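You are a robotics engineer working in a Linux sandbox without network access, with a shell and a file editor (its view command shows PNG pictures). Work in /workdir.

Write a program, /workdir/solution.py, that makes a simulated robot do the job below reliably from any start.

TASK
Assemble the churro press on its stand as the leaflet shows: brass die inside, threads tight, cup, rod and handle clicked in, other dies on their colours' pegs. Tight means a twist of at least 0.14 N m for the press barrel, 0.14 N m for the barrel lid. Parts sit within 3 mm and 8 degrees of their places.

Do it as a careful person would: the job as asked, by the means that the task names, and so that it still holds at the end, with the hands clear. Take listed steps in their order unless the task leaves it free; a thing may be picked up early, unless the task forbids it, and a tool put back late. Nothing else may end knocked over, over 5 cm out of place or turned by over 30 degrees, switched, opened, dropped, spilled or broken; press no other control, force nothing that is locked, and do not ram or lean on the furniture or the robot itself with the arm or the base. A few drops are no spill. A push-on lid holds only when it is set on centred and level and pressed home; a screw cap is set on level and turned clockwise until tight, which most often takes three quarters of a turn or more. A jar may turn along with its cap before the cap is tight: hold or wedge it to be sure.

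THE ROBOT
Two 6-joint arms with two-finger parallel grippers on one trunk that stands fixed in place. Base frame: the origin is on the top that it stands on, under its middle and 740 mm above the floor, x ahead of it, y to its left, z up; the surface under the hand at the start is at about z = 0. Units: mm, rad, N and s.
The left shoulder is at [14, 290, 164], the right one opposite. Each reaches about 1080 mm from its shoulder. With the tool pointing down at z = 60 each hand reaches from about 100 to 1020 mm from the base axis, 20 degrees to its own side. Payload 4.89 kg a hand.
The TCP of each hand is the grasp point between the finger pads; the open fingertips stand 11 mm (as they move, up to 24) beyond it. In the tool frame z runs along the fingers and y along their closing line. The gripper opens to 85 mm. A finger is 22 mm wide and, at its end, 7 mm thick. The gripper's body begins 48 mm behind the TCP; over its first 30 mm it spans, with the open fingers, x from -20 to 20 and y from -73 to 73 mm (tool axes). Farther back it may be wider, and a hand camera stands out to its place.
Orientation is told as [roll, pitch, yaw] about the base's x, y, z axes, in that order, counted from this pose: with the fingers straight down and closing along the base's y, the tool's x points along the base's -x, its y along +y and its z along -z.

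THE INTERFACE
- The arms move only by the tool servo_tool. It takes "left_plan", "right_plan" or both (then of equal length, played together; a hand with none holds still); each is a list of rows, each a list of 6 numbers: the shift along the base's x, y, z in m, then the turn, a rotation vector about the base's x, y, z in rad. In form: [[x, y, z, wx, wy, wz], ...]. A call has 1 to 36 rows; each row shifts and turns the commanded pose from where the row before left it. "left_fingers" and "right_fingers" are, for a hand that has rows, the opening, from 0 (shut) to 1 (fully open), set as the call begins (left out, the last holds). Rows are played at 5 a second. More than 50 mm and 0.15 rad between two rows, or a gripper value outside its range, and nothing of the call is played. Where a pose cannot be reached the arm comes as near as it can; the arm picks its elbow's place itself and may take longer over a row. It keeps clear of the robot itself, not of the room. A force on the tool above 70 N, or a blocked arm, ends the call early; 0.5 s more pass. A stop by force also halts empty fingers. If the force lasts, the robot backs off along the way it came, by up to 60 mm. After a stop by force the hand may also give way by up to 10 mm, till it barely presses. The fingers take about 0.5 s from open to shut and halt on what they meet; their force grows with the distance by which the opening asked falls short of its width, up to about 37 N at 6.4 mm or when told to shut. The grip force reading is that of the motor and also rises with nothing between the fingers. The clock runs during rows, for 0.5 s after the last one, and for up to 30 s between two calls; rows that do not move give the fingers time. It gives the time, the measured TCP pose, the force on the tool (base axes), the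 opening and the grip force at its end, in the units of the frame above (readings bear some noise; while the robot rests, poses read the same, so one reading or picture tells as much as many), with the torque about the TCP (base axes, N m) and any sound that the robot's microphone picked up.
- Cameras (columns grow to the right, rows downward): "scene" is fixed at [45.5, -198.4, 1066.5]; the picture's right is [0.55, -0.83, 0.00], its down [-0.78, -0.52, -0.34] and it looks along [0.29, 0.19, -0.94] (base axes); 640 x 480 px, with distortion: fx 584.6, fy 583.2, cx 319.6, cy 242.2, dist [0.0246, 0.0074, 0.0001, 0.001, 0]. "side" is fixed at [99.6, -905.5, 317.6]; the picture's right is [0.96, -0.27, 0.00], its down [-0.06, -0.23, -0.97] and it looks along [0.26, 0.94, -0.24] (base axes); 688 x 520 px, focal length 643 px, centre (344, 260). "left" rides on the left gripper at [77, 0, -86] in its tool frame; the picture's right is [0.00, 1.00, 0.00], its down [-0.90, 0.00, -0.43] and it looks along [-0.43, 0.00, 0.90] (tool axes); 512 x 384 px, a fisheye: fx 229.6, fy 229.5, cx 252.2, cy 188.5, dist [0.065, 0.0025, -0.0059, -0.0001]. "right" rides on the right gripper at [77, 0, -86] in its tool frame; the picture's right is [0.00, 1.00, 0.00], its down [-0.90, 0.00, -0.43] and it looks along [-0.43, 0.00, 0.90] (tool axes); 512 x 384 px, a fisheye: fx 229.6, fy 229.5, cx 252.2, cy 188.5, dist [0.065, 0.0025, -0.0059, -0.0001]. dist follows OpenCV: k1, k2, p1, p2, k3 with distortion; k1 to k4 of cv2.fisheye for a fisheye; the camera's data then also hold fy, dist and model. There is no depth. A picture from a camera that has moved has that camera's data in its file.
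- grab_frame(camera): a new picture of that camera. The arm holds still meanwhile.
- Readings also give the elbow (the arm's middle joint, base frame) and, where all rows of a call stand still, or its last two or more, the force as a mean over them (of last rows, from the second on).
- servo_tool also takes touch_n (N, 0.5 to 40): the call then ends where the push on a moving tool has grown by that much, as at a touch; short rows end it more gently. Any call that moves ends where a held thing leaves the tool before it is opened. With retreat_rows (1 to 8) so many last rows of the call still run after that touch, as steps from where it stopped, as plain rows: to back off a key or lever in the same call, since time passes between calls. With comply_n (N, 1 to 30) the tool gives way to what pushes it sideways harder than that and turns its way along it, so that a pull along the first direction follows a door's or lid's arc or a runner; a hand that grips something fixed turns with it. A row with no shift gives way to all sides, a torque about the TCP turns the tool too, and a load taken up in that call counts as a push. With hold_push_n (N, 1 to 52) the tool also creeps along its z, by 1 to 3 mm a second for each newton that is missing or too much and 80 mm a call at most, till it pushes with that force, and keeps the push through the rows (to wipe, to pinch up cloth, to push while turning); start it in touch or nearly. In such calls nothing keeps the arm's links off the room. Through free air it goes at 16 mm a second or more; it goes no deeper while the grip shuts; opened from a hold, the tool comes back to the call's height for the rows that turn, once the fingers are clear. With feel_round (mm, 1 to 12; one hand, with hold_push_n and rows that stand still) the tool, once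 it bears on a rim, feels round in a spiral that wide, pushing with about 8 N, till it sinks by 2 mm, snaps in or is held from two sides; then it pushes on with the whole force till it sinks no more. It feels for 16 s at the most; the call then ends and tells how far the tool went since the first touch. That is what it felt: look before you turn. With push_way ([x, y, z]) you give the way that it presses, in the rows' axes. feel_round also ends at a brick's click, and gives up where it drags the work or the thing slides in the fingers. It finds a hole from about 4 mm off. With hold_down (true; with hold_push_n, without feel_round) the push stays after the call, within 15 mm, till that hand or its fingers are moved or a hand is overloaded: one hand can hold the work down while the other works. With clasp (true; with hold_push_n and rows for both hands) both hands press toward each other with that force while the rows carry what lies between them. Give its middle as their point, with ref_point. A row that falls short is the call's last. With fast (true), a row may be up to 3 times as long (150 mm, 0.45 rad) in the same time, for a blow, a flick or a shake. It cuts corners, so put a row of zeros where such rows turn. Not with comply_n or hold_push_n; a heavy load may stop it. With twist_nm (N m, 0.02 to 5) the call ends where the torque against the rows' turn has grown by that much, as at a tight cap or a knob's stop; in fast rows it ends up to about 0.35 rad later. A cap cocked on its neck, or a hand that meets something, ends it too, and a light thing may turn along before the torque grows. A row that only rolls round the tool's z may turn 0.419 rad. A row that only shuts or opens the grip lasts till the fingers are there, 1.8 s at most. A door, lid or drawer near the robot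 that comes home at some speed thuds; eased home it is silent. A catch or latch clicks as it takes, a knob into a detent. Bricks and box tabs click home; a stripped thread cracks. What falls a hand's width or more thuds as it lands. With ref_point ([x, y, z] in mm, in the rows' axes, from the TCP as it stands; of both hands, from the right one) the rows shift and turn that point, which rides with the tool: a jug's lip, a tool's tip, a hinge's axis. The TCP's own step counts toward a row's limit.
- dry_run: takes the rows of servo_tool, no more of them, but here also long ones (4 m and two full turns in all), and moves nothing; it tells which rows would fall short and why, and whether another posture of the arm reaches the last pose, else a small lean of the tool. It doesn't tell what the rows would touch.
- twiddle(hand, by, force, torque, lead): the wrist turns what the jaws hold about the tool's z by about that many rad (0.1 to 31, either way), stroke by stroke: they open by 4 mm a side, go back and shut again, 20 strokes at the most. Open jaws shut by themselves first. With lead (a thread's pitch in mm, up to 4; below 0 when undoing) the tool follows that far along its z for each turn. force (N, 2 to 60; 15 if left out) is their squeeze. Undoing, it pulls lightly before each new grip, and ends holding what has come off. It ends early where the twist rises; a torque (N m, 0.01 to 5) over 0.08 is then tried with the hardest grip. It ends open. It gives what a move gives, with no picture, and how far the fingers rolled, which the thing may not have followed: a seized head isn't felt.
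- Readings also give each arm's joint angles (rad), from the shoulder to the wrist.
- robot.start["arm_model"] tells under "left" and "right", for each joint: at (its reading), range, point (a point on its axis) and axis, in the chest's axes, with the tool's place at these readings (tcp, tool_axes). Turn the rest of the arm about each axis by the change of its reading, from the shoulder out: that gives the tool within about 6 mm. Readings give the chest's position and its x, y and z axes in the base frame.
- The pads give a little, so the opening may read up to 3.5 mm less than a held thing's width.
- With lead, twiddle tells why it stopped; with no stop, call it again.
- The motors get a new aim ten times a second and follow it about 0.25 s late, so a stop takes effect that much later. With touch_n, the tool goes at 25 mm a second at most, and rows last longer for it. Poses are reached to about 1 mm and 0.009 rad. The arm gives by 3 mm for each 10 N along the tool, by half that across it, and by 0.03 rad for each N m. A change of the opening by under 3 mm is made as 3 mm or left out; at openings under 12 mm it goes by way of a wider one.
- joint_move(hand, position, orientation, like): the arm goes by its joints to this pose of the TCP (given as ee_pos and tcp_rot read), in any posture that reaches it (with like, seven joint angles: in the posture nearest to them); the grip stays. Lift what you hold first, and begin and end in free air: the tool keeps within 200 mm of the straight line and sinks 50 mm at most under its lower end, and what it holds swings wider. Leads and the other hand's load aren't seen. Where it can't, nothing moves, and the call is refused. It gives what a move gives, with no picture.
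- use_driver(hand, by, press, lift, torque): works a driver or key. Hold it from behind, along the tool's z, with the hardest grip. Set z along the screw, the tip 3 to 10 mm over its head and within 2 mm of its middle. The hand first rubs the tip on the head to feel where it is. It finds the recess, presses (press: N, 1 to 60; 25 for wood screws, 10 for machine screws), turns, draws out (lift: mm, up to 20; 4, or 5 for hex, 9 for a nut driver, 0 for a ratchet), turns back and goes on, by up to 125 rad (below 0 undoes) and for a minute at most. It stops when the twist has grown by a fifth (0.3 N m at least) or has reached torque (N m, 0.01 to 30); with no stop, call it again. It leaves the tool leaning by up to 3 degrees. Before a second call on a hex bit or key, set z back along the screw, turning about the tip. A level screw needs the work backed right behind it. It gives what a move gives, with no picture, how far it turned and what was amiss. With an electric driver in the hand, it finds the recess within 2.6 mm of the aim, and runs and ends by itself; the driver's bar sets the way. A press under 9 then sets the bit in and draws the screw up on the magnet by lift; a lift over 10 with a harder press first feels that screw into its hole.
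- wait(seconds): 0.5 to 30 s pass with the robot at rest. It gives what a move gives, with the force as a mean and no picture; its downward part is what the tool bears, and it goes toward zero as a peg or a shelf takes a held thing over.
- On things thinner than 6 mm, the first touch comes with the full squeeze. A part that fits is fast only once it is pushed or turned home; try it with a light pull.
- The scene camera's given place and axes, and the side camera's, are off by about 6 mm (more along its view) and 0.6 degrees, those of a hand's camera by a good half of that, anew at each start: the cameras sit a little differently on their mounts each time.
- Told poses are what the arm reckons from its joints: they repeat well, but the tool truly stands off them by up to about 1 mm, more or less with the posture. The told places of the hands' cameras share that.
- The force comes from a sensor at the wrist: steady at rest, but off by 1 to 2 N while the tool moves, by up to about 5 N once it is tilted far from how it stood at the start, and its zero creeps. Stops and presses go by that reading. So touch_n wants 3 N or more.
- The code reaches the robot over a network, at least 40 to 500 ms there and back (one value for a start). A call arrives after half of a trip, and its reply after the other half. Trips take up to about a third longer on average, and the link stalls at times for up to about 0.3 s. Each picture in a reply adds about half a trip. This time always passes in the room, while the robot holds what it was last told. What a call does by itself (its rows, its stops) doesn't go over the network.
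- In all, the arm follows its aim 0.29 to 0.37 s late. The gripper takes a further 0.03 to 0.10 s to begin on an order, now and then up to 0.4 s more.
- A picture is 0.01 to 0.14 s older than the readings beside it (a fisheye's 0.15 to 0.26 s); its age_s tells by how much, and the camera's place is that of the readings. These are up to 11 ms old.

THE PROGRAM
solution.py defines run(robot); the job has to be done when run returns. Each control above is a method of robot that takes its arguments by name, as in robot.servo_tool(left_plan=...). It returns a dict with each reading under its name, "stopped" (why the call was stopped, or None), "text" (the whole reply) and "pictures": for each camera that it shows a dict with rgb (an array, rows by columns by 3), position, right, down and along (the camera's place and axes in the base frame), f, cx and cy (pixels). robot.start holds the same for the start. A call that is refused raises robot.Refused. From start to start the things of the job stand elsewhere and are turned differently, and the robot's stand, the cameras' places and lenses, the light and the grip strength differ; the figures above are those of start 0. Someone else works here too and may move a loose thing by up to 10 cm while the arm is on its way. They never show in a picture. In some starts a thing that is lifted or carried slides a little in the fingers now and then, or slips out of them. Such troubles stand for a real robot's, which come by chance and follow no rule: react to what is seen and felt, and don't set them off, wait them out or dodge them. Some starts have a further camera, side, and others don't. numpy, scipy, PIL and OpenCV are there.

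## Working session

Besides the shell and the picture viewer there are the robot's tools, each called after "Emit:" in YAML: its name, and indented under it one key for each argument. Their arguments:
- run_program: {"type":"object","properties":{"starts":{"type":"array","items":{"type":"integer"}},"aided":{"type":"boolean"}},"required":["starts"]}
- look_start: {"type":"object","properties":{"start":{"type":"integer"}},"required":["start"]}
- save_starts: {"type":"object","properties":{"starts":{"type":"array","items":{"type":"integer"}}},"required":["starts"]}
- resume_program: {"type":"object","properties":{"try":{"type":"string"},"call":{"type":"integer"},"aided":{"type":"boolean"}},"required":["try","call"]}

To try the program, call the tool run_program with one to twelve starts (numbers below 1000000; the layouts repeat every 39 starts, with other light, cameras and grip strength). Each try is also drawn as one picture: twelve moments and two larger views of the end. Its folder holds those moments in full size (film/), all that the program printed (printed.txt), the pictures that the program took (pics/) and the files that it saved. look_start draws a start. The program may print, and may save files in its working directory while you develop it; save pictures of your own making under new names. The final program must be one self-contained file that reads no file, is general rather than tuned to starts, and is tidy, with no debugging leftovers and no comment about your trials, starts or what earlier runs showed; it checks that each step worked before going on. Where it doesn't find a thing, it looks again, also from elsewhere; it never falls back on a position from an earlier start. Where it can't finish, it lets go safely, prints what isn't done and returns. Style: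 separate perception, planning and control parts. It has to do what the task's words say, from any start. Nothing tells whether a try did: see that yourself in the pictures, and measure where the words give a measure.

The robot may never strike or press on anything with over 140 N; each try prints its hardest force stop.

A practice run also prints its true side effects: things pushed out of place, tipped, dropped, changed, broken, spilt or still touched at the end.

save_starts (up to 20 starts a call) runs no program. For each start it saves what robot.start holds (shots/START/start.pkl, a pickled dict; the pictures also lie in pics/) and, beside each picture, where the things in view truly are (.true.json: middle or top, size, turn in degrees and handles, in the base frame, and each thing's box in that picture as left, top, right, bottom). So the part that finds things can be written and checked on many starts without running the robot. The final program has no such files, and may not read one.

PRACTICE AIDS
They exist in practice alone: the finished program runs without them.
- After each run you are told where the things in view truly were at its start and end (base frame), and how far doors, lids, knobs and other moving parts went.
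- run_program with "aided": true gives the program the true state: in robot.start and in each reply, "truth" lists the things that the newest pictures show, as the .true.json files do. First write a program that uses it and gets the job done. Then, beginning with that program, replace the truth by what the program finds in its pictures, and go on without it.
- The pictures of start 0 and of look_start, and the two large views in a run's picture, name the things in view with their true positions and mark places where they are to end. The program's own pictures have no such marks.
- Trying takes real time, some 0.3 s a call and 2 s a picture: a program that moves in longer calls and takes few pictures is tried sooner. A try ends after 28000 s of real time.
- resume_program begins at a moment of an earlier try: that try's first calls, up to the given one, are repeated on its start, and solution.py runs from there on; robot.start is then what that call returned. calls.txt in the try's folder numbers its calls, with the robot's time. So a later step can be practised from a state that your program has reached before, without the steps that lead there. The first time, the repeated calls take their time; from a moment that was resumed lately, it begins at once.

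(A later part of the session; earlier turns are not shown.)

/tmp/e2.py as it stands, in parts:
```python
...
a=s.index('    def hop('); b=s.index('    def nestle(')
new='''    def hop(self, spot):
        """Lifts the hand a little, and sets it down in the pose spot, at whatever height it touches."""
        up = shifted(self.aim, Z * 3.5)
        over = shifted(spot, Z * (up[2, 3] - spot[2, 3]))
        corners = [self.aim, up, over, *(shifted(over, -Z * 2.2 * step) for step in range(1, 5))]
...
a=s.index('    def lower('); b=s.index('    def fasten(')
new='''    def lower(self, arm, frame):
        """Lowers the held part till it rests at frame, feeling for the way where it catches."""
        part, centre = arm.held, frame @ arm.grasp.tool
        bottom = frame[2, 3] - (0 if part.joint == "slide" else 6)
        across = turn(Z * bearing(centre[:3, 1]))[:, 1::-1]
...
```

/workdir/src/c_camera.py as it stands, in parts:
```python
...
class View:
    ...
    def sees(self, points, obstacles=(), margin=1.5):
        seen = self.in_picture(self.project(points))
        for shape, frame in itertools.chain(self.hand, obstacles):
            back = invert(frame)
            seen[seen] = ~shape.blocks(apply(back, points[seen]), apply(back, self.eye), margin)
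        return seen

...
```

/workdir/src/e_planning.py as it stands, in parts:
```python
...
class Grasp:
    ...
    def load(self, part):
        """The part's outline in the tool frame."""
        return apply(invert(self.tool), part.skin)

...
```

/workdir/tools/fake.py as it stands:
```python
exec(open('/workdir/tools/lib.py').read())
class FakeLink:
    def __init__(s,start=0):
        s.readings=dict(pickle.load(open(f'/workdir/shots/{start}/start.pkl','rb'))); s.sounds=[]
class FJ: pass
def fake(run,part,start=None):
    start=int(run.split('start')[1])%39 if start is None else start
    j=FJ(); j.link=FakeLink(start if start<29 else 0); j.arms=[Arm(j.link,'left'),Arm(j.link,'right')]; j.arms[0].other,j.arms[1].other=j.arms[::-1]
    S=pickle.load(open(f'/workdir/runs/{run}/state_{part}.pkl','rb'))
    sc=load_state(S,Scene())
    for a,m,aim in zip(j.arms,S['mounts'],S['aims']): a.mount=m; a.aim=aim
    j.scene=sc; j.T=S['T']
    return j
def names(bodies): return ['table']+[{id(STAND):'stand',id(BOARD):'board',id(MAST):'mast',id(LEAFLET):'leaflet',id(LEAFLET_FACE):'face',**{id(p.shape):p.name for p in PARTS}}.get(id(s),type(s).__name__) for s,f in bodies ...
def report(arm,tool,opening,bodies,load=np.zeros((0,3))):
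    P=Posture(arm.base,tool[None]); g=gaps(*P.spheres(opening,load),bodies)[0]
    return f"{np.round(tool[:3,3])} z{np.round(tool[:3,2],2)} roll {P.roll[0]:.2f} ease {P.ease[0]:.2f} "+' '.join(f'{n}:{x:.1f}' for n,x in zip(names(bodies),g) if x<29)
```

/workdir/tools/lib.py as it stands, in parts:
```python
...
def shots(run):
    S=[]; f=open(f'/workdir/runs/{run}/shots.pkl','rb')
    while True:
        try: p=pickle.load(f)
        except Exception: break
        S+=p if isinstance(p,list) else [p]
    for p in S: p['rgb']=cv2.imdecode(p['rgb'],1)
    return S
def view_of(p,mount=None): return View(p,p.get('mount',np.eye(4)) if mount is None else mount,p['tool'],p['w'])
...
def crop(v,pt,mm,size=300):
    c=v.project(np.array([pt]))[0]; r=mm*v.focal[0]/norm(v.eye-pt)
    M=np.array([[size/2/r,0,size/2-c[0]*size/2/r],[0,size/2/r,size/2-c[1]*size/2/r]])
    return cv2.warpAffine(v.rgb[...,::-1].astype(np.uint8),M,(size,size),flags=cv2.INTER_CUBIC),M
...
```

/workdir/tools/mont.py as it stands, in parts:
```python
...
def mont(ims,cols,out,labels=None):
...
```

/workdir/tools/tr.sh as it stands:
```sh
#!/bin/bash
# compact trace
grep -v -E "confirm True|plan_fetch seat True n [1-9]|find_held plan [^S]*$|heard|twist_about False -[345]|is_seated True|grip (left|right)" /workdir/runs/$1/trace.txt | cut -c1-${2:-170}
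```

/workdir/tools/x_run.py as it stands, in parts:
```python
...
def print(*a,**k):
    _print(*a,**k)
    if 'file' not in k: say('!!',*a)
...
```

View /workdir/view/a.jpg

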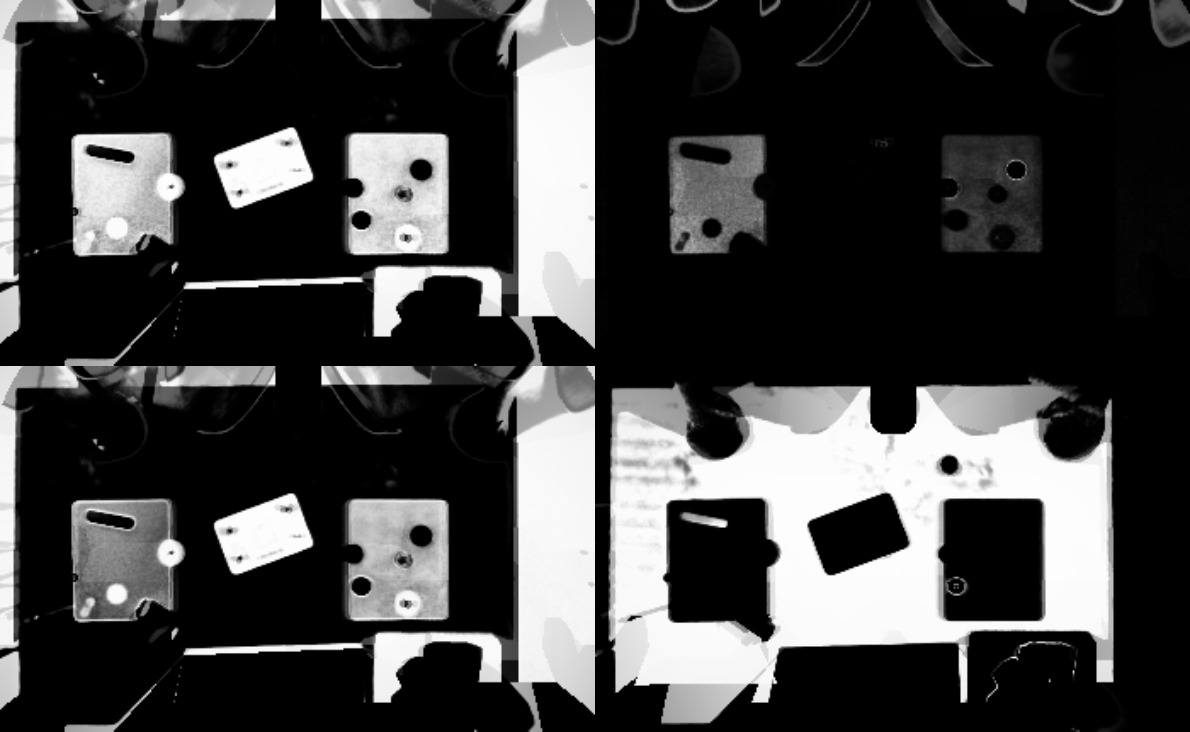

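```bash
cd /workdir; grep survey runs/022_start*/trace.txt | cut -c10-420; grep -n -E "left the tool|thud" runs/022_start*/rows.txt | cut -c6-260; grep SLID runs/022_start*/trace.txt runs/019*/trace.txt | cut -c6-220; grep MOVED runs/022_start*/trace.txt | cut -c6-150 | head -30
```

```text
start10/trace.txt:  58     99 survey d[ 0.4 -0.3] yaw 0.4 boards 2 fix 3 | cup 0.61 0.4/0.0/t0 | brass 0.64 0.4/0.0/t0 | barrel 0.61 1.2/0.5/t-0 | piston 0.47 1.1/1.4/t-1 | rod 0.35 1.2/-0.5/t0 | lid 0.78 1.1/-0.5/t0 | ring 0.62 0.7/0.0/t0 | handle 0.29 635.2/-5.0/t-6 | black 0.58 0.5/0.0/t0 | blue 0.70 0.4/0.0/t0 | green 0.67 0.3/0.0/t0 | red 0.65 0.2/0.0/t0 [39s]
start16/trace.txt:  58     90 survey d[-0.8  0.4] yaw -0.5 boards 2 fix 3 | cup 0.58 0.6/0.0/t0 | brass 0.50 0.4/0.0/t0 | barrel 0.56 0.3/-1.4/t-0 | piston 0.53 0.1/0.0/t0 | rod 0.35 0.3/-0.5/t0 | lid 0.68 1.0/-5.5/t-12 | ring 0.59 0.0/0.0/t0 | handle 0.38 4.9/0.0/t0 | black 0.60 0.4/0.0/t0 | blue 0.65 0.5/0.0/t0 | green 0.67 0.7/0.0/t0 | red 0.70 0.4/0.0/t0 [40s]
start2/trace.txt:  58     94 survey d[-0.7  0.3] yaw 0.1 boards 2 fix 3 | cup 0.57 1.1/0.0/t0 | brass 0.58 1.2/0.0/t0 | barrel 0.51 0.8/-1.0/t1 | piston 0.49 0.2/-5.0/t-18 | rod 0.27 1.4/-0.5/t0 | lid 0.78 0.3/-0.5/t0 | ring 0.41 0.3/-1.2/t0 | handle 0.62 0.1/0.0/t0 | black 0.62 0.6/0.0/t0 | blue 0.70 0.8/0.0/t0 | green 0.68 1.1/0.0/t0 | red 0.60 1.2/-0.1/t-3 [40s]
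start25/trace.txt:  58     83 survey d[0.6 0.2] yaw -0.1 boards 2 fix 3 | cup 0.62 0.4/0.0/t0 | brass 0.58 0.4/0.0/t0 | barrel 0.60 0.5/-0.2/t1 | piston 0.55 1.2/0.0/t0 | rod 0.34 0.6/-0.5/t0 | lid 0.75 0.6/-0.5/t0 | ring 0.64 0.4/0.0/t0 | handle 0.77 0.8/0.0/t0 | black 0.57 0.3/0.0/t0 | blue 0.74 0.5/0.0/t0 | green 0.66 0.5/0.0/t0 | red 0.66 0.8/0.0/t0 [31s]
start3/trace.txt:  58     79 survey d[0.1 0.1] yaw -0.6 boards 2 fix 3 | cup 0.55 0.8/0.0/t0 | brass 0.65 0.4/0.0/t0 | barrel 0.46 1.6/-0.0/t1 | piston 0.53 0.9/0.0/t0 | rod 0.32 1.4/-0.5/t0 | lid 0.81 0.4/-0.5/t0 | ring 0.62 0.1/0.0/t0 | handle 0.67 1.2/0.0/t0 | black 0.60 0.3/0.0/t0 | blue 0.74 0.6/0.0/t0 | green 0.68 0.3/0.0/t0 | red 0.76 0.5/0.0/t0 [30s]
start5/trace.txt:  58     88 survey d[ 0.2 -0. ] yaw -0.5 boards 2 fix 3 | cup 0.48 567.2/0.0/t0 | brass 0.59 0.5/0.0/t0 | barrel 0.48 0.6/-1.3/t0 | piston 0.53 1.1/0.0/t0 | rod 0.27 1.0/-0.5/t0 | lid 0.82 0.6/-0.5/t0 | ring 0.64 0.7/0.0/t0 | handle 0.68 1.9/0.0/t0 | black 0.59 0.4/0.0/t0 | blue 0.65 0.5/0.0/t0 | green 0.67 0.3/0.0/t0 | red 0.63 0.4/0.0/t0 [32s]
start6/trace.txt:  58     85 survey d[-0.2  0.1] yaw -0.2 boards 2 fix 3 | cup 0.60 0.4/0.0/t0 | brass 0.53 0.8/0.0/t0 | barrel 0.59 1.0/0.1/t1 | piston 0.56 0.3/0.0/t0 | rod 0.37 0.7/-0.5/t0 | lid 0.49 0.7/-0.7/t1 | ring 0.64 0.5/0.0/t0 | handle 0.60 0.6/0.0/t0 | black 0.61 1.2/0.0/t0 | blue 0.70 0.3/0.0/t0 | green 0.70 0.3/0.0/t0 | red 0.62 0.7/0.0/t0 [30s]
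start7/trace.txt:  58     84 survey d[0.2 0.1] yaw 0.2 boards 2 fix 3 | cup 0.51 0.9/0.0/t0 | brass 0.60 1.4/0.0/t0 | barrel 0.52 1.7/0.8/t2 | piston 0.54 0.7/0.0/t0 | rod 0.32 1.2/-0.5/t0 | lid 0.77 0.9/-0.5/t0 | ring 0.60 1.2/0.0/t0 | handle 0.50 669.8/-8.0/t0 | black 0.61 0.6/0.0/t0 | blue 0.70 1.0/0.0/t0 | green 0.68 0.6/0.0/t0 | red 0.73 0.5/0.0/t0 [33s]
start8/trace.txt:  58     83 survey d[-0.   0.2] yaw 0.2 boards 2 fix 3 | cup 0.52 1.0/0.0/t0 | brass 0.47 1.4/-6.0/t-17 | barrel 0.62 0.7/0.0/t0 | piston 0.49 0.3/0.0/t0 | rod 0.31 0.4/-0.5/t0 | lid 0.75 0.4/-0.5/t0 | ring 0.45 0.2/0.0/t0 | handle 0.33 659.4/-5.0/t-11 | black 0.64 0.6/0.0/t0 | blue 0.70 0.6/0.0/t0 | green 0.68 0.4/0.0/t0 | red 0.65 0.6/0.0/t0 [33s]
start9/trace.txt:  58     93 survey d[-0.2 -0.5] yaw 0.1 boards 2 fix 3 | cup 0.61 0.9/0.0/t0 | brass 0.43 0.4/-0.1/t-1 | barrel 0.58 0.8/-0.9/t1 | piston 0.52 0.5/0.0/t0 | rod 0.33 0.2/-0.5/t0 | lid 0.78 0.3/-0.5/t0 | ring 0.59 0.4/0.0/t0 | handle 0.57 0.1/0.0/t0 | black 0.60 0.9/0.0/t0 | blue 0.69 0.3/0.0/t0 | green 0.67 0.1/0.0/t0 | red 0.70 0.4/0.0/t0 [40s]
022_start10/rows.txt:49:105 206.1 l 3 {'left_fingers': 1.0} [450.3, 451.0, 318.0] [-0.003, 0.3, -0.006] F [0.0, -0.8, -0.1] T [0.09, 0.01, -0.04] w 85.2  thud, thud 
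022_start16/rows.txt:366:509 891.6 l 18  [303.6, 232.7, 225.6] [0.038, -0.29, 2.295] F [0.4, 1.0, -0.6] T [-0.14, 0.07, 0.06] w 0.0 stopped in row 8 (left hand): the held thing left the tool; the commanded pose is now the  thud 
022_start25/rows.txt:173:251 422.1 r 3 {'right_fingers': 0.32941176470588235} [241.9, -101.1, 177.3] [0.005, -0.168, -1.778] F [0.1, -0.2, 0.4] T [0.05, 0.01, 0.01] w 28.1  thud 
022_start25/rows.txt:288:388 655.5 r 3  [243.0, -104.1, 178.9] [0.0, 0.0, 1.571] F [0.8, 0.1, 7.4] T [0.03, 0.06, 0.02] w 37.2 stopped in row 2 (right hand): the held thing left the tool; the commanded pose is now the  
022_start25/rows.txt:335:447 740.2 r 9  [241.8, -105.4, 190.9] [0.005, 0.006, -1.045] F [0.5, -0.2, -0.1] T [0.04, 0.07, 0.02] w 40.0 stopped in row 4 (right hand): the held thing left the tool; the commanded pose is now the  
022_start25/rows.txt:362:476 779.5 r 9  [241.1, -105.1, 189.0] [-0.003, -0.002, -1.045] F [0.9, -0.7, 0.4] T [0.1, 0.14, 0.01] w 40.0 stopped in row 4 (right hand): the held thing left the tool; the commanded pose is now the  
022_start25/rows.txt:386:502 813.4 r 9  [243.9, -103.9, 179.6] [0.007, 0.002, -1.054] F [1.6, -0.4, 1.2] T [0.06, 0.24, 0.02] w 34.0 stopped in row 1 (right hand): the held thing left the tool; the commanded pose is now the  
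022_start25/rows.txt:410:528 847.7 r 3  [243.4, -102.7, 179.0] [0.003, 0.002, -1.044] F [1.1, -0.1, 5.8] T [-0.04, 0.2, 0.03] w 36.0 stopped in row 3 (right hand): the held thing left the tool; the commanded pose is now the  
022_start8/rows.txt:369:534 887.3 l 2  [356.7, 413.7, 232.7] [-0.005, -0.347, 2.88] F [0.3, -1.0, 0.2] T [0.11, -0.03, -0.09] w 17.9 stopped in row 2 (left hand): the held thing left the tool; the commanded pose is now the  thud 
022_start9/rows.txt:80:135 229.4 l 2  [527.0, 215.5, 166.4] [0.175, 0.049, 0.792] F [0.8, 0.4, 0.0] T [-0.04, 0.12, 0.02] w 2.5 stopped in row 2 (left hand): the held thing left the tool; the commanded pose is now the  thud 
022_start9/rows.txt:204:300 531.7 r 21  [355.3, -49.9, 290.8] [-0.002, -0.005, 0.511] F [0.4, -0.3, -1.5] T [0.06, 0.07, 0.03] w 0.0 stopped in row 16 (right hand): the held thing left the tool; the commanded pose is now th thud 
022_start9/rows.txt:467:906 1714.0 l 3  [275.3, 391.2, 122.4] [0.007, -0.174, -3.14] F [0.9, -0.1, 1.6] T [0.02, 0.1, -0.01] w 0.0 stopped in row 3 (left hand): the held thing left the tool; the commanded pose is now the   
022_start10/trace.txt:  80    155 find_held plan d[-0.2 -0.1  4.3] tilt 0.4/1 yaw -3.5 SLID [-1.6  0.   6.4] rot 2.2 fit d[ 1.2 -0.9 -2.1] tilt 2.1/1 yaw -3.5 
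022_start10/trace.txt:  86    163 find_held plan d[1.3 0.2 5.2] tilt 0.1/4 yaw -0.2 SLID [0.5 0.  5.8] rot 1.3 fit d[ 0.7  0.6 -0.5] tilt 1.3/4 yaw -0.2 
022_start2/trace.txt: 413    763 find_held plan d[0.6 0.4 3.1] tilt 0.2/4 yaw -0.1 SLID [-0.3  0.   2.7] rot 3.9 fit d[0.5 0.5 0.4] tilt 4.1/4 yaw -0.1 
022_start6/trace.txt: 557    986 find_held plan d[-0.8 -0.5 -0.1] tilt 0.2/0 SLID [-2.6  0.   3.8] rot 2.4 fit d[ 2.9 -0.8 -2.7] tilt 2.5/0 
022_start9/trace.txt: 198    337 find_held plan d[-0.5  1.   2.1] tilt 0.5/2 SLID [-3.3  0.   2.5] rot 2.3 fit d[ 0.1  0.3 -1.9] tilt 1.8/2 
```

```bash
cd /workdir; cat > tools/t27.py <<'E'
exec(open('/workdir/tools/fake.py').read())
S=[p for p in shots('022_start9') if p['part']=='piston rod']
ims=[];L=[]
for p in S[:26]:
    v=view_of(p); t=p['truth']['piston rod']; c=np.array(t['centre'],float)
    if t['tilt']>30 and v.sees(c[None])[0]:
        im,M=crop(v,c,110); ims.append(im); L.append(f"{p['call']} {p['tag']}")
print(t)
mont(ims[:12],4,'view/a.jpg',L)
E
python3 tools/t27.py; tools/tr.sh 022_start9 150 | sed -n '/===== piston rod/,+14p'
```

```text
{'name': 'piston rod', 'centre': [373.0, -33.0, 24.0], 'size': [17.0, 17.0, 135.0], 'yaw': 7.0, 'tilt': 73, 'foot_top_z': [-5.0, 53.0]}
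 279    495 ===== piston rod cpu 69
 286    507 locate piston rod 0.46 at [ 502. -391.    8.] d[ 0.2  0.3 -0.5] tilt 0.0/0 
 300    532 !! piston rod: the right arm was stopped: stopped in row 16 (right hand): the held thing left the tool; the commanded pose is now the meas
 307    542 missed ['piston rod'] 
 342    621 locate piston rod 0.41 at [582. 203.  10.] d[208.9 169.  -16.6] tilt 92.5/73 [18s]
 342    621 plan_fetch seat True n 0 [231s]
 342    621 doubt piston rod 
 342    621 !! piston rod: there is no way to grip it
 371    682 search lid 0.77 0.5/-0.5/t0 | red 0.70 0.6/0.0/t0 | blue 0.69 0.3/0.0/t0 | green 0.66 0.2/0.0/t0 | black 0.59 1.0/0.0/t0 | ring 0.57 0.8/0
 419    782 locate piston rod 0.48 at [ 580. -107.    7.] d[207.6  -6.7 -16.5] tilt 89.3/73 [28s]
 419    782 plan_fetch seat True n 0 [236s]
 419    782 doubt piston rod 
 419    782 !! piston rod: there is no way to grip it
 448    844 search lid 0.78 0.3/-0.5/t0 | red 0.70 0.3/0.0/t0 | blue 0.69 0.4/0.0/t0 | green 0.66 0.3/0.0/t0 | black 0.60 0.9/0.0/t0 | ring 0.58 0.1/0
 462    883 locate piston rod 0.39 at [581.  55.  10.] d[208.5 155.7 -15. ] tilt 90.6/73 [19s]
```

View /workdir/view/a.jpg

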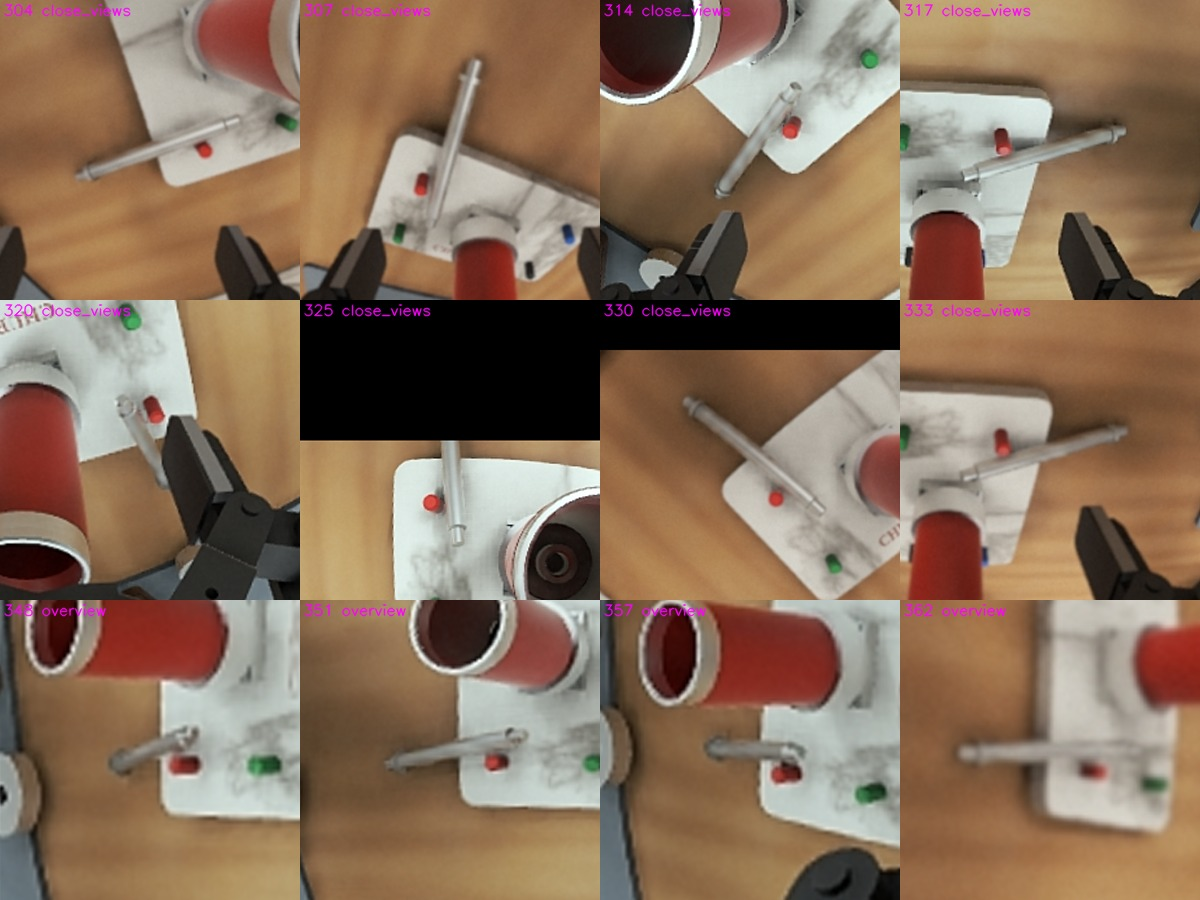

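```bash
cd /workdir; awk '$1>=318 && $1<=366' runs/022_start25/rows.txt | cut -c1-215; grep -h -E "pop" runs/0*/rows.txt | cut -c1-200; cat runs/022_start25/printed.txt | tail -5
```

```text
318 531.4 r 3  [241.9, -104.3, 178.5] [-0.005, -0.002, 2.405] F [0.7, -0.1, -0.1] T [0.02, 0.1, 0.0] w 68.0   
319 533.0 r 5  [241.9, -105.3, 226.8] [-0.003, -0.002, 2.405] F [0.9, -0.2, -0.2] T [0.03, 0.13, -0.01] w 68.0   
320 534.6 r 3 {'right_fingers': 0.8588235294117647} [242.0, -105.3, 226.8] [-0.003, -0.002, 2.405] F [0.9, -0.1, 0.0] T [0.02, 0.13, -0.01] w 73.2   
322 537.4 r 10  [242.9, -104.9, 227.8] [0.002, 0.0, -2.908] F [0.6, -0.3, -0.7] T [0.04, 0.09, 0.0] w 73.2   
324 539.0 r 3  [241.8, -104.8, 206.6] [0.002, 0.0, -2.908] F [0.8, 0.4, 0.5] T [-0.05, 0.11, 0.03] w 73.2   
325 540.1 r 2  [242.0, -104.0, 202.1] [0.002, 0.0, -2.909] F [0.9, 0.1, 0.0] T [-0.02, 0.13, 0.02] w 73.2   
326 541.3 r 2  [242.0, -104.0, 202.2] [0.002, 0.0, -2.909] F [0.9, -0.2, 0.4] T [0.02, 0.14, 0.02] w 73.2   
327 544.1 r 11 {'touch_n': 5} [240.1, -103.5, 167.5] [0.002, 0.0, -2.917] F [0.7, -0.2, 0.3] T [0.02, 0.09, 0.02] w 73.2   
328 545.6 r 3 {'right_fingers': 0.0} [240.5, -104.3, 167.4] [0.004, 0.0, -2.918] F [0.5, -4.0, 0.8] T [0.01, 0.11, 0.02] w 58.3   
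329 546.9 r 3  [240.5, -104.4, 167.4] [0.002, 0.0, -2.918] F [0.5, -0.8, 0.1] T [-0.01, 0.07, 0.03] w 58.3   
330 554.8 r 36 {'hold_push_n': 4, 'push_way': [0, 0, -1], 'twist_nm': 0.2} [240.8, -105.0, 165.3] [0.003, -0.004, -1.618] F [3.2, -1.2, 5.5] T [0.01, 0.19, 0.04] w 58.3   
331 556.1 r 3 {'hold_push_n': 4, 'push_way': [0, 0, -1], 'twist_nm': 0.2} [240.8, -104.9, 165.1] [0.002, -0.002, -2.033] F [0.3, -0.6, 3.4] T [0.04, 0.11, 0.05] w 58.3   
332 557.4 r 3  [240.7, -105.0, 165.1] [0.002, -0.002, -2.032] F [0.8, -0.8, 0.4] T [0.11, 0.12, -0.01] w 58.3   
333 558.9 r 3 {'right_fingers': 0.8117647058823529} [239.8, -104.7, 165.1] [0.002, -0.002, -2.032] F [0.6, -0.4, 0.1] T [0.06, 0.1, 0.02] w 69.6   
334 566.9 r 36  [240.2, -104.8, 164.7] [0.0, 0.0, 2.604] F [1.0, 0.1, -0.1] T [-0.02, 0.14, 0.0] w 69.6   
335 569.2 r 8  [240.1, -104.8, 164.4] [0.002, 0.0, -2.911] F [0.6, -0.1, 0.2] T [0.02, 0.1, 0.03] w 69.6   
336 570.2 r 2  [240.1, -104.8, 164.4] [0.002, 0.0, -2.911] F [0.7, -0.1, 0.1] T [0.02, 0.11, 0.02] w 69.6   
337 571.7 r 3 {'right_fingers': 0.0} [240.1, -104.6, 164.7] [0.004, 0.0, -2.911] F [0.7, 0.1, 0.6] T [0.03, 0.11, 0.01] w 58.8   
338 579.6 r 36 {'hold_push_n': 4, 'push_way': [0, 0, -1], 'twist_nm': 0.2} [240.5, -104.8, 162.4] [0.007, 0.003, -1.614] F [1.8, -1.7, 2.8] T [0.05, -0.03, 0.05] w 58.8  pop 
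339 580.9 r 3 {'hold_push_n': 4, 'push_way': [0, 0, -1], 'twist_nm': 0.2} [241.2, -104.7, 162.1] [0.002, 0.005, -2.026] F [1.3, -2.3, 5.7] T [-0.01, -0.06, 0.07] w 58.8   
340 582.2 r 3  [240.5, -105.0, 162.1] [0.007, 0.008, -2.028] F [1.5, -1.0, 0.0] T [0.03, -0.11, -0.01] w 58.8   
341 583.7 r 3 {'right_fingers': 0.8117647058823529} [240.6, -105.0, 162.0] [-0.002, 0.007, -2.028] F [0.3, -0.8, 0.2] T [0.1, 0.05, 0.03] w 69.1   
342 591.6 r 36  [240.6, -104.7, 162.0] [-0.009, -0.009, 2.604] F [0.9, 0.1, 0.3] T [-0.02, 0.13, 0.02] w 69.1   
343 593.9 r 8  [240.4, -104.8, 162.2] [-0.007, -0.009, -2.906] F [0.7, -0.2, 0.4] T [0.02, 0.1, 0.0] w 69.1   
344 595.0 r 2  [240.4, -104.8, 162.2] [-0.007, -0.009, -2.906] F [0.8, -0.3, 0.2] T [0.03, 0.11, 0.01] w 69.1   
345 596.5 r 3 {'right_fingers': 0.0} [240.5, -104.9, 162.3] [-0.009, -0.009, -2.906] F [0.5, -0.6, 0.6] T [0.03, 0.04, 0.01] w 58.8   
346 599.8 r 36 {'hold_push_n': 4, 'push_way': [0, 0, -1], 'twist_nm': 0.2} [240.8, -104.3, 161.7] [-0.009, -0.01, 1.716] F [-0.3, 0.5, 0.7] T [-0.02, 0.17, -0.12] w 58.8 stopped in row 13 (right hand): the torque gr
347 601.1 r 3  [240.7, -104.2, 161.7] [-0.009, -0.009, 1.716] F [0.5, 0.5, 0.2] T [-0.04, 0.13, -0.01] w 58.8   
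348 602.4 r 3  [240.8, -104.1, 161.7] [-0.009, -0.009, 1.707] F [1.0, 0.6, -0.3] T [-0.03, 0.09, 0.02] w 58.8   
349 603.6 r 3  [241.0, -104.0, 161.6] [-0.011, -0.007, 1.693] F [1.2, 0.2, 0.2] T [-0.01, 0.09, 0.07] w 58.8   
350 604.9 r 3  [241.0, -104.0, 161.6] [-0.01, -0.007, 1.686] F [0.8, -0.1, 0.3] T [-0.03, 0.08, 0.1] w 58.8   
351 606.2 r 3  [241.2, -103.9, 161.6] [-0.011, -0.007, 1.676] F [1.3, 0.0, 0.3] T [0.01, 0.13, 0.13] w 58.8   
352 607.6 r 3  [241.2, -103.9, 161.6] [-0.01, -0.007, 1.672] F [0.7, 0.1, 0.4] T [-0.02, 0.08, 0.22] w 58.8   
353 608.9 r 3  [241.2, -103.9, 161.6] [-0.011, -0.007, 1.663] F [0.8, -0.4, 0.2] T [0.0, 0.1, 0.27] w 58.8   
354 610.2 r 3  [241.2, -103.9, 161.6] [-0.01, -0.007, 1.653] F [0.8, -0.1, -0.1] T [-0.04, 0.1, 0.26] w 58.8   
355 611.5 r 3  [241.2, -103.9, 161.6] [-0.009, -0.005, 1.642] F [0.7, -0.1, 0.1] T [-0.04, 0.09, 0.25] w 58.8   
356 612.8 r 3  [241.2, -104.0, 161.6] [-0.011, -0.007, 1.623] F [1.0, 0.2, 0.0] T [-0.02, 0.1, 0.27] w 58.8   
357 614.1 r 3  [241.2, -103.9, 161.6] [-0.011, -0.007, 1.613] F [1.0, 0.4, 0.1] T [-0.06, 0.11, 0.26] w 58.8   
358 615.4 r 3  [241.2, -103.9, 161.6] [-0.011, -0.007, 1.604] F [0.9, -0.1, 0.2] T [0.0, 0.09, 0.27] w 58.8   
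359 616.6 r 3  [241.2, -104.0, 161.6] [-0.011, -0.007, 1.594] F [1.0, 0.8, 0.2] T [-0.02, 0.11, 0.26] w 58.8   
360 617.9 r 3  [241.2, -103.9, 161.6] [-0.011, -0.007, 1.583] F [1.1, 0.1, 0.0] T [-0.02, 0.15, 0.25] w 58.8   
361 619.2 r 3  [241.3, -103.9, 161.6] [-0.01, -0.007, 1.578] F [1.1, -0.4, 0.0] T [0.01, 0.12, 0.38] w 58.8   
362 620.7 r 3 {'right_fingers': 0.8} [241.2, -104.8, 161.6] [-0.011, -0.007, 1.567] F [0.6, 0.0, 0.3] T [-0.01, 0.1, 0.03] w 68.0   
363 622.0 r 3  [240.9, -105.0, 174.2] [-0.01, -0.007, 1.569] F [0.7, 0.0, -0.8] T [-0.02, 0.1, 0.0] w 68.0   
364 623.6 r 5  [240.9, -104.9, 221.4] [-0.01, -0.007, 1.569] F [0.8, -0.4, -0.4] T [0.04, 0.11, -0.01] w 68.0   
365 625.1 r 3 {'right_fingers': 0.47058823529411764} [240.9, -104.9, 221.4] [-0.01, -0.007, 1.569] F [0.8, -0.2, -0.5] T [0.02, 0.11, -0.01] w 40.0   
202 312.4 r 11 {'touch_n': 4.0} [223.9, 79.7, 112.1] [0.007, -0.866, 1.11] F [0.8, -0.3, 1.9] T [0.0, -0.15, 0.08] w 50.4 stopped in row 11 (right hand): the force on the tool changed by as much as wa
694 1410.7 l 3  [302.2, 106.2, 49.2] [0.004, -0.028, -2.808] F [3.3, 1.2, 0.0] T [-0.18, 0.35, -0.02] w 49.7  pop 
225 378.5 r 36 {'hold_push_n': 4, 'push_way': [0, 0, -1], 'twist_nm': 0.2} [322.0, -27.3, 147.5] [0.005, 0.0, -1.594] F [-0.4, -1.9, 3.8] T [0.21, -0.15, 0.05] w 49.6  pop 
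194 300.7 l 3 {'left_fingers': 0.0} [335.3, 17.5, 150.8] [-0.002, 0.0, 2.005] F [0.5, 0.4, 0.1] T [0.0, 0.03, -0.02] w 49.6  pop 
260 444.1 r 3 {'hold_push_n': 8.0, 'feel_round': 4, 'push_way': [0, 0, -1]} [335.3, 18.4, 166.3] [0.0, 0.005, -0.782] F [-0.5, -0.8, 7.9] T [-0.12, 0.25, -0.02] w 18.9  pop ent since the first touch: 
746 1732.0 l 14 {'touch_n': 4.0} [277.2, -36.3, 72.4] [-0.008, -0.014, 0.801] F [0.6, 0.5, 0.4] T [0.01, 0.03, 0.01] w 40.3 stopped in row 3 (left hand): the force on the tool changed by as much as wa
823 1886.9 l 3 {'hold_push_n': 8.0, 'feel_round': 4, 'push_way': [0, 0, -1]} [394.1, 79.6, 63.8] [0.009, 0.014, -2.412] F [-2.8, -0.4, 7.5] T [-0.05, 0.05, -0.04] w 40.3  pop nt since the first touch:
202 325.5 l 36 {'hold_push_n': 4, 'push_way': [0, 0, -1], 'twist_nm': 0.2} [227.9, 85.7, 147.7] [-0.002, 0.005, -3.021] F [0.9, 1.7, 3.3] T [0.03, -0.11, 0.04] w 50.4  pop 
170 294.5 r 12 {'touch_n': 4.0} [323.5, -32.1, 111.3] [0.0, -0.874, 1.595] F [-1.3, -0.7, 1.4] T [-0.12, -0.13, -0.06] w 50.4 stopped in row 10 (right hand): the force on the tool changed by as much a
212 366.2 r 12 {'touch_n': 4.0} [232.0, 36.9, 112.4] [0.005, -0.86, 1.821] F [-1.8, 3.0, -3.4] T [-0.29, -0.19, -0.11] w 49.3 stopped in row 10 (right hand): the force on the tool changed by as much a
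175 280.8 r 11 {'touch_n': 4.0} [328.4, 13.3, 110.4] [0.003, -1.049, 0.534] F [-3.1, 0.6, -5.3] T [-0.01, -0.41, -0.34] w 49.9 stopped in row 10 (right hand): the force on the tool changed by as much 
205 341.9 r 11 {'touch_n': 4.0} [255.6, 79.8, 112.9] [0.007, -0.874, 1.679] F [-1.7, 2.2, -3.9] T [-0.22, -0.19, -0.18] w 50.4 stopped in row 9 (right hand): the force on the tool changed by as much a
163 287.2 r 12 {'touch_n': 4.0} [348.6, -37.5, 111.5] [0.0, -0.883, 0.31] F [-1.6, -0.3, 0.7] T [-0.04, -0.05, -0.09] w 50.3 stopped in row 10 (right hand): the force on the tool changed by as much as
185 298.0 r 3 {'right_fingers': 0.0} [241.8, -104.1, 149.9] [0.002, -0.002, -2.906] F [1.1, -1.9, -0.2] T [-0.23, 0.02, 0.04] w 49.6  pop 
338 579.6 r 36 {'hold_push_n': 4, 'push_way': [0, 0, -1], 'twist_nm': 0.2} [240.5, -104.8, 162.4] [0.007, 0.003, -1.614] F [1.8, -1.7, 2.8] T [0.05, -0.03, 0.05] w 58.8  pop 
224 371.1 r 12 {'touch_n': 4.0} [232.1, 37.4, 112.3] [-0.005, -0.866, 1.824] F [-1.7, 2.8, -3.1] T [-0.31, -0.21, -0.1] w 49.3 stopped in row 10 (right hand): the force on the tool changed by as much 
239 396.0 l 3 {'left_fingers': 0.0} [230.0, 43.5, 150.7] [0.0, 0.0, 1.882] F [0.6, 0.0, 0.9] T [-0.02, 0.13, 0.01] w 49.9  pop 
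169 283.0 r 12 {'touch_n': 4.0} [371.0, -27.0, 98.6] [-0.007, -1.047, -1.133] F [-0.4, 3.1, -3.6] T [-0.15, -0.08, -0.09] w 50.4 stopped in row 10 (right hand): the force on the tool changed by as muc
204 330.3 l 36 {'hold_push_n': 4, 'push_way': [0, 0, -1], 'twist_nm': 0.2} [405.5, 84.8, 147.4] [0.0, -0.005, -2.768] F [-0.9, -2.1, 3.6] T [-0.06, 0.0, 0.03] w 50.4  pop 
217 370.0 l 3 {'left_fingers': 0.0} [314.1, 42.4, 150.4] [0.0, 0.002, 2.025] F [-0.4, 0.1, 0.3] T [-0.04, -0.02, -0.01] w 50.4  pop 
buffer ring: the right arm was stopped: stopped in row 4 (right hand): the held thing left the tool; the commanded pose is now the measured one
buffer ring: the right arm was stopped: stopped in row 4 (right hand): the held thing left the tool; the commanded pose is now the measured one
buffer ring: the right arm was stopped: stopped in row 1 (right hand): the held thing left the tool; the commanded pose is now the measured one
The churro press is assembled.
```

```bash
cd /workdir; for r in runs/022_start* runs/019_start*; do echo -n "$r: "; grep -E "heard|=====" $r/trace.txt | awk '{ if ($3=="=====") printf " [%s]", substr($4,1,6); else {printf " %s:", $1; for(i=4;i<=NF;i++) printf "%s",$i} }' | sed 's/\[black\].*//'; echo; done; grep -h "heard" -r runs/022_start25/calls.txt | head -3; python3 - <<'E'
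import pickle
S=pickle.load(open('/workdir/shots/0/start.pkl','rb')); print(S['text'][:1500])
E
```

```text
runs/022_start10:  [nozzle] 105:thud,thud 
runs/022_start16:  [nozzle] 104:snap [brass] [press] 205:pop 206:snap [piston] [piston] 320:snap [barrel] [buffer] [cross] 479:snap 
runs/022_start2:  [nozzle] 101:snap [brass] [press] 163:pop 164:snap [piston] [piston] 278:snap [barrel] [buffer] [cross] 427:snap 
runs/022_start25:  [nozzle] 109:snap [brass] [press] 185:pop 189:snap [piston] 251:thud [piston] 284:snap [barrel] 338:pop [buffer] [cross] 563:snap 
runs/022_start3:  [nozzle] 132:snap [brass] [press] 224:pop 225:snap 239:pop 243:snap [piston] [piston] 344:snap [barrel] [buffer] [cross] 493:snap 
runs/022_start5:  [nozzle] 
runs/022_start6:  [nozzle] 103:snap [brass] [press] 169:pop 170:snap [piston] [piston] 291:snap [barrel] [buffer] [cross] 444:snap 
runs/022_start7:  [nozzle] 124:snap [brass] [press] 204:pop 207:snap [piston] [piston] 303:snap [barrel] [buffer] [cross] 512:snap 
runs/022_start8:  [nozzle] 111:snap [brass] [press] [piston] [piston] 286:snap [barrel] [buffer] [cross] 504:snap 
runs/022_start9:  [nozzle] 110:snap [brass] 135:thud [press] 217:pop 221:snap [piston] [piston] 300:thud 
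runs/019_start0:  [nozzle] 124:snap [brass] [press] 202:pop 205:snap [piston] [piston] 305:snap [barrel] [buffer] [cross] 483:snap 
runs/019_start1:  [nozzle] 107:snap [brass] [press] 170:pop 171:snap [piston] [piston] 310:snap [barrel] [buffer] [cross] 467:snap 
runs/019_start3:  [nozzle] 120:snap [brass] [press] 212:pop 213:snap [piston] [piston] 338:snap [barrel] [buffer] [cross] 493:snap 
runs/019_start4:  [nozzle] 113:snap [brass] [press] 175:pop 176:snap [piston] [piston] 296:snap [barrel] [buffer] [cross] 467:snap 
clock: 0.0
left_ee_pos: [552.1, 102.6, 249.5]
left_tcp_rot: [0.002, 0.0, 0.004]
left_contact_force: [0.0, 0.0, 0.0]
left_wrist_torque: [0.0, 0.0, 0.0]
left_grip_width: 85.0
left_gripper_force: 0.1
left_joint angles: [0.342, 0.209, 0.0, 1.588, 1.798, 1.573, 0.346]
left_elbow: [140.9, 384.0, 579.8]
right_ee_pos: [569.0, -316.4, 283.6]
right_tcp_rot: [-0.002, 0.0, 0.0]
right_contact_force: [0.0, 0.0, 0.0]
right_wrist_torque: [0.0, 0.0, 0.0]
right_grip_width: 85.0
right_gripper_force: 0.1
right_joint angles: [-0.059, 0.035, 0.0, 1.696, 1.731, 1.573, -0.061]
right_elbow: [76.2, -414.0, 589.1]
chest position: [-0.1, -0.0, 164.1]
chest axes: [[1.0, 0.0004, 0.0], [-0.0004, 1.0, 0.0], [0.0, 0.0, 1.0]]
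```

```bash
cd /workdir; cp solution.py old/dev_022.py; sed -n '362,368p' runs/022_start25/calls.txt | cut -c1-120; cat > solution.py <<'E'
def run(robot):
    S=[0.0]*6
    def go(rows,**k):
        r=robot.servo_tool(right_plan=rows,**k); print(r['right_ee_pos'],r['right_contact_force'],r['right_grip_width'],r.get('heard'),(r['stopped'] or '')[:40]); return r
    def truth():
        r=robot.grab_frame(camera='scene'); print([(t['name'],t['centre'],t['tilt']) for t in r['truth'] if t['name'] in('piston rod','nozzle cup','barrel lid','piston','press barrel')])
    truth()
    go([[0,0,0.02,0,0,0],S]); go([S]*4,right_fingers=0.0)
    go([[0,0,-0.002,0,0,0]]*12+[S],touch_n=4)
    for i in range(12):
        r=go([[0,0,-0.0012,0,0,0],S,S])
        if r.get('heard') or r['right_contact_force'][2]>40: break
    go([[0,0,0.02,0,0,0],S,S]); truth()
E
```

```text
362 620.7 s servo_tool
363 622.0 s servo_tool
364 623.6 s servo_tool
365 625.1 s servo_tool
366 625.2 s dry_run
367 626.5 s servo_tool
368 626.6 s grab_frame
```

Emit:
resume_program:
  try: "022_start25"
  call: 364
  aided: true

```text
start 25: the program ran to its end; ended at 642 s after 15 calls; force stops 0; side effects: none; picture: runs/023_start25/film.png
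truly, at the start (base frame, mm): marble stand middle [241.0, -105.0, 19.0], turned 33.0 degrees; red churro die middle [141.0, 183.0, 7.0], turned 46.0 degrees; green churro die middle [305.0, 197.0, 15.0], turned 56.0 degrees; blue churro die middle [282.0, 363.0, 15.0], turned -147.0 degrees; black churro die middle [325.0, 295.0, 15.0], turned -90.0 degrees; brass churro die middle [419.0, 180.0, 15.0], turned 82.0 degrees; piston middle [297.0, -458.0, 21.0], turned -69.0 degrees; buffer ring middle [360.0, -367.0, 16.0], turned -110.0 degrees; nozzle cup middle [425.0, 305.0, 23.0], turned -90.0 degrees; press barrel middle [462.0, -351.0, 34.0], turned -99.0 degrees; piston rod middle [425.0, -438.0, 76.0], turned -90.0 degrees; barrel lid middle [430.0, -247.0, 17.0], turned 63.0 degrees; cross handle middle [230.0, -362.0, 19.0], turned -90.0 degrees; churro press leaflet middle [601.0, -31.0, 133.0], turned -86.0 degrees; churro press board middle [330.0, -362.0, 10.0], turned -90.0 degrees
truly, at the end (base frame, mm): marble stand middle [241.0, -105.0, 19.0], turned 33.0 degrees; red churro die middle [141.0, 183.0, 7.0], turned 46.0 degrees; green churro die middle [305.0, 197.0, 15.0], turned 56.0 degrees; blue churro die middle [282.0, 363.0, 15.0], turned -147.0 degrees; black churro die middle [325.0, 295.0, 15.0], turned -90.0 degrees; brass churro die middle [241.0, -104.0, 50.0], turned 38.0 degrees; piston middle [241.0, -105.0, 70.0], turned 22.0 degrees; buffer ring middle [360.0, -366.0, 16.0], turned -110.0 degrees; nozzle cup middle [241.0, -105.0, 34.0], turned -149.0 degrees; press barrel middle [241.0, -105.0, 94.0], turned 115.0 degrees; piston rod middle [241.0, -105.0, 139.0], turned -29.0 degrees; barrel lid middle [241.0, -105.0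, 148.0], turned 94.0 degrees; cross handle middle [230.0, -362.0, 19.0], turned -90.0 degrees; yellow t-shirt middle [608.0, 385.0, 36.0], its own corners (two of the hem, then the upper outer ends) [[529.0, 380.0, 5.0], [601.0, 389.0, 5.0], [657.0, 286.0, 5.0], [553.0, 461.0, 5.0]], the middle of its top edge [692.0, 363.0, 9.0], 20% lying open; washing basin middle [605.0, 375.0, 30.0], turned -90.0 degrees; churro press board middle [330.0, -362.0, 10.0], turned -90.0 degrees
[('piston', [241.0, -105.0, 70.0], 0), ('nozzle cup', [241.0, -105.0, 34.0], 0), ('press barrel', [241.0, -105.0, 94.0], 0), ('piston rod', [241.0, -105.0, 139.0], 0), ('barrel lid', [241.0, -105.0, 148.0], 0)]
[240.8, -105.2, 242.0] [0.8, -0.3, 0.1] 68.0 None 
[240.8, -105.2, 242.0] [0.5, -0.1, -0.1] 0.0 None 
[241.1, -104.9, 230.0] [0.5, -0.6, 1.0] 0.0 None stopped in row 8 (right hand): the force
[240.7, -104.8, 230.0] [1.4, -0.3, 2.6] 0.0 None 
[241.0, -104.7, 229.9] [1.0, -0.6, 5.4] 0.0 None 
[241.3, -104.5, 229.9] [0.8, -0.7, 8.1] 0.0 None 
[241.4, -104.3, 230.1] [-0.1, -1.4, 13.1] 0.0 None 
[241.0, -104.6, 230.1] [0.6, -0.5, 14.9] 0.0 None 
[241.4, -104.5, 230.1] [-0.1, -1.1, 17.5] 0.0 None 
[241.3, -104.3, 230.1] [0.1, -1.1, 20.8] 0.0 None 
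[241.3, -104.5, 230.0] [-0.2, -1.0, 22.8] 0.0 None 
[241.5, -104.3, 230.1] [-0.3, -1.3, 28.0] 0.0 snap 
[240.3, -105.0, 239.2] [1.0, -0.3, -0.3] 0.0 None 
[('piston', [241.0, -105.0, 70.0], 0), ('nozzle cup', [241.0, -105.0, 34.0], 0), ('press barrel', [241.0, -105.0, 94.0], 0), ('piston rod', [241.0, -105.0, 139.0], 0), ('barrel lid', [241.0, -105.0, 148.0], 0)]
```

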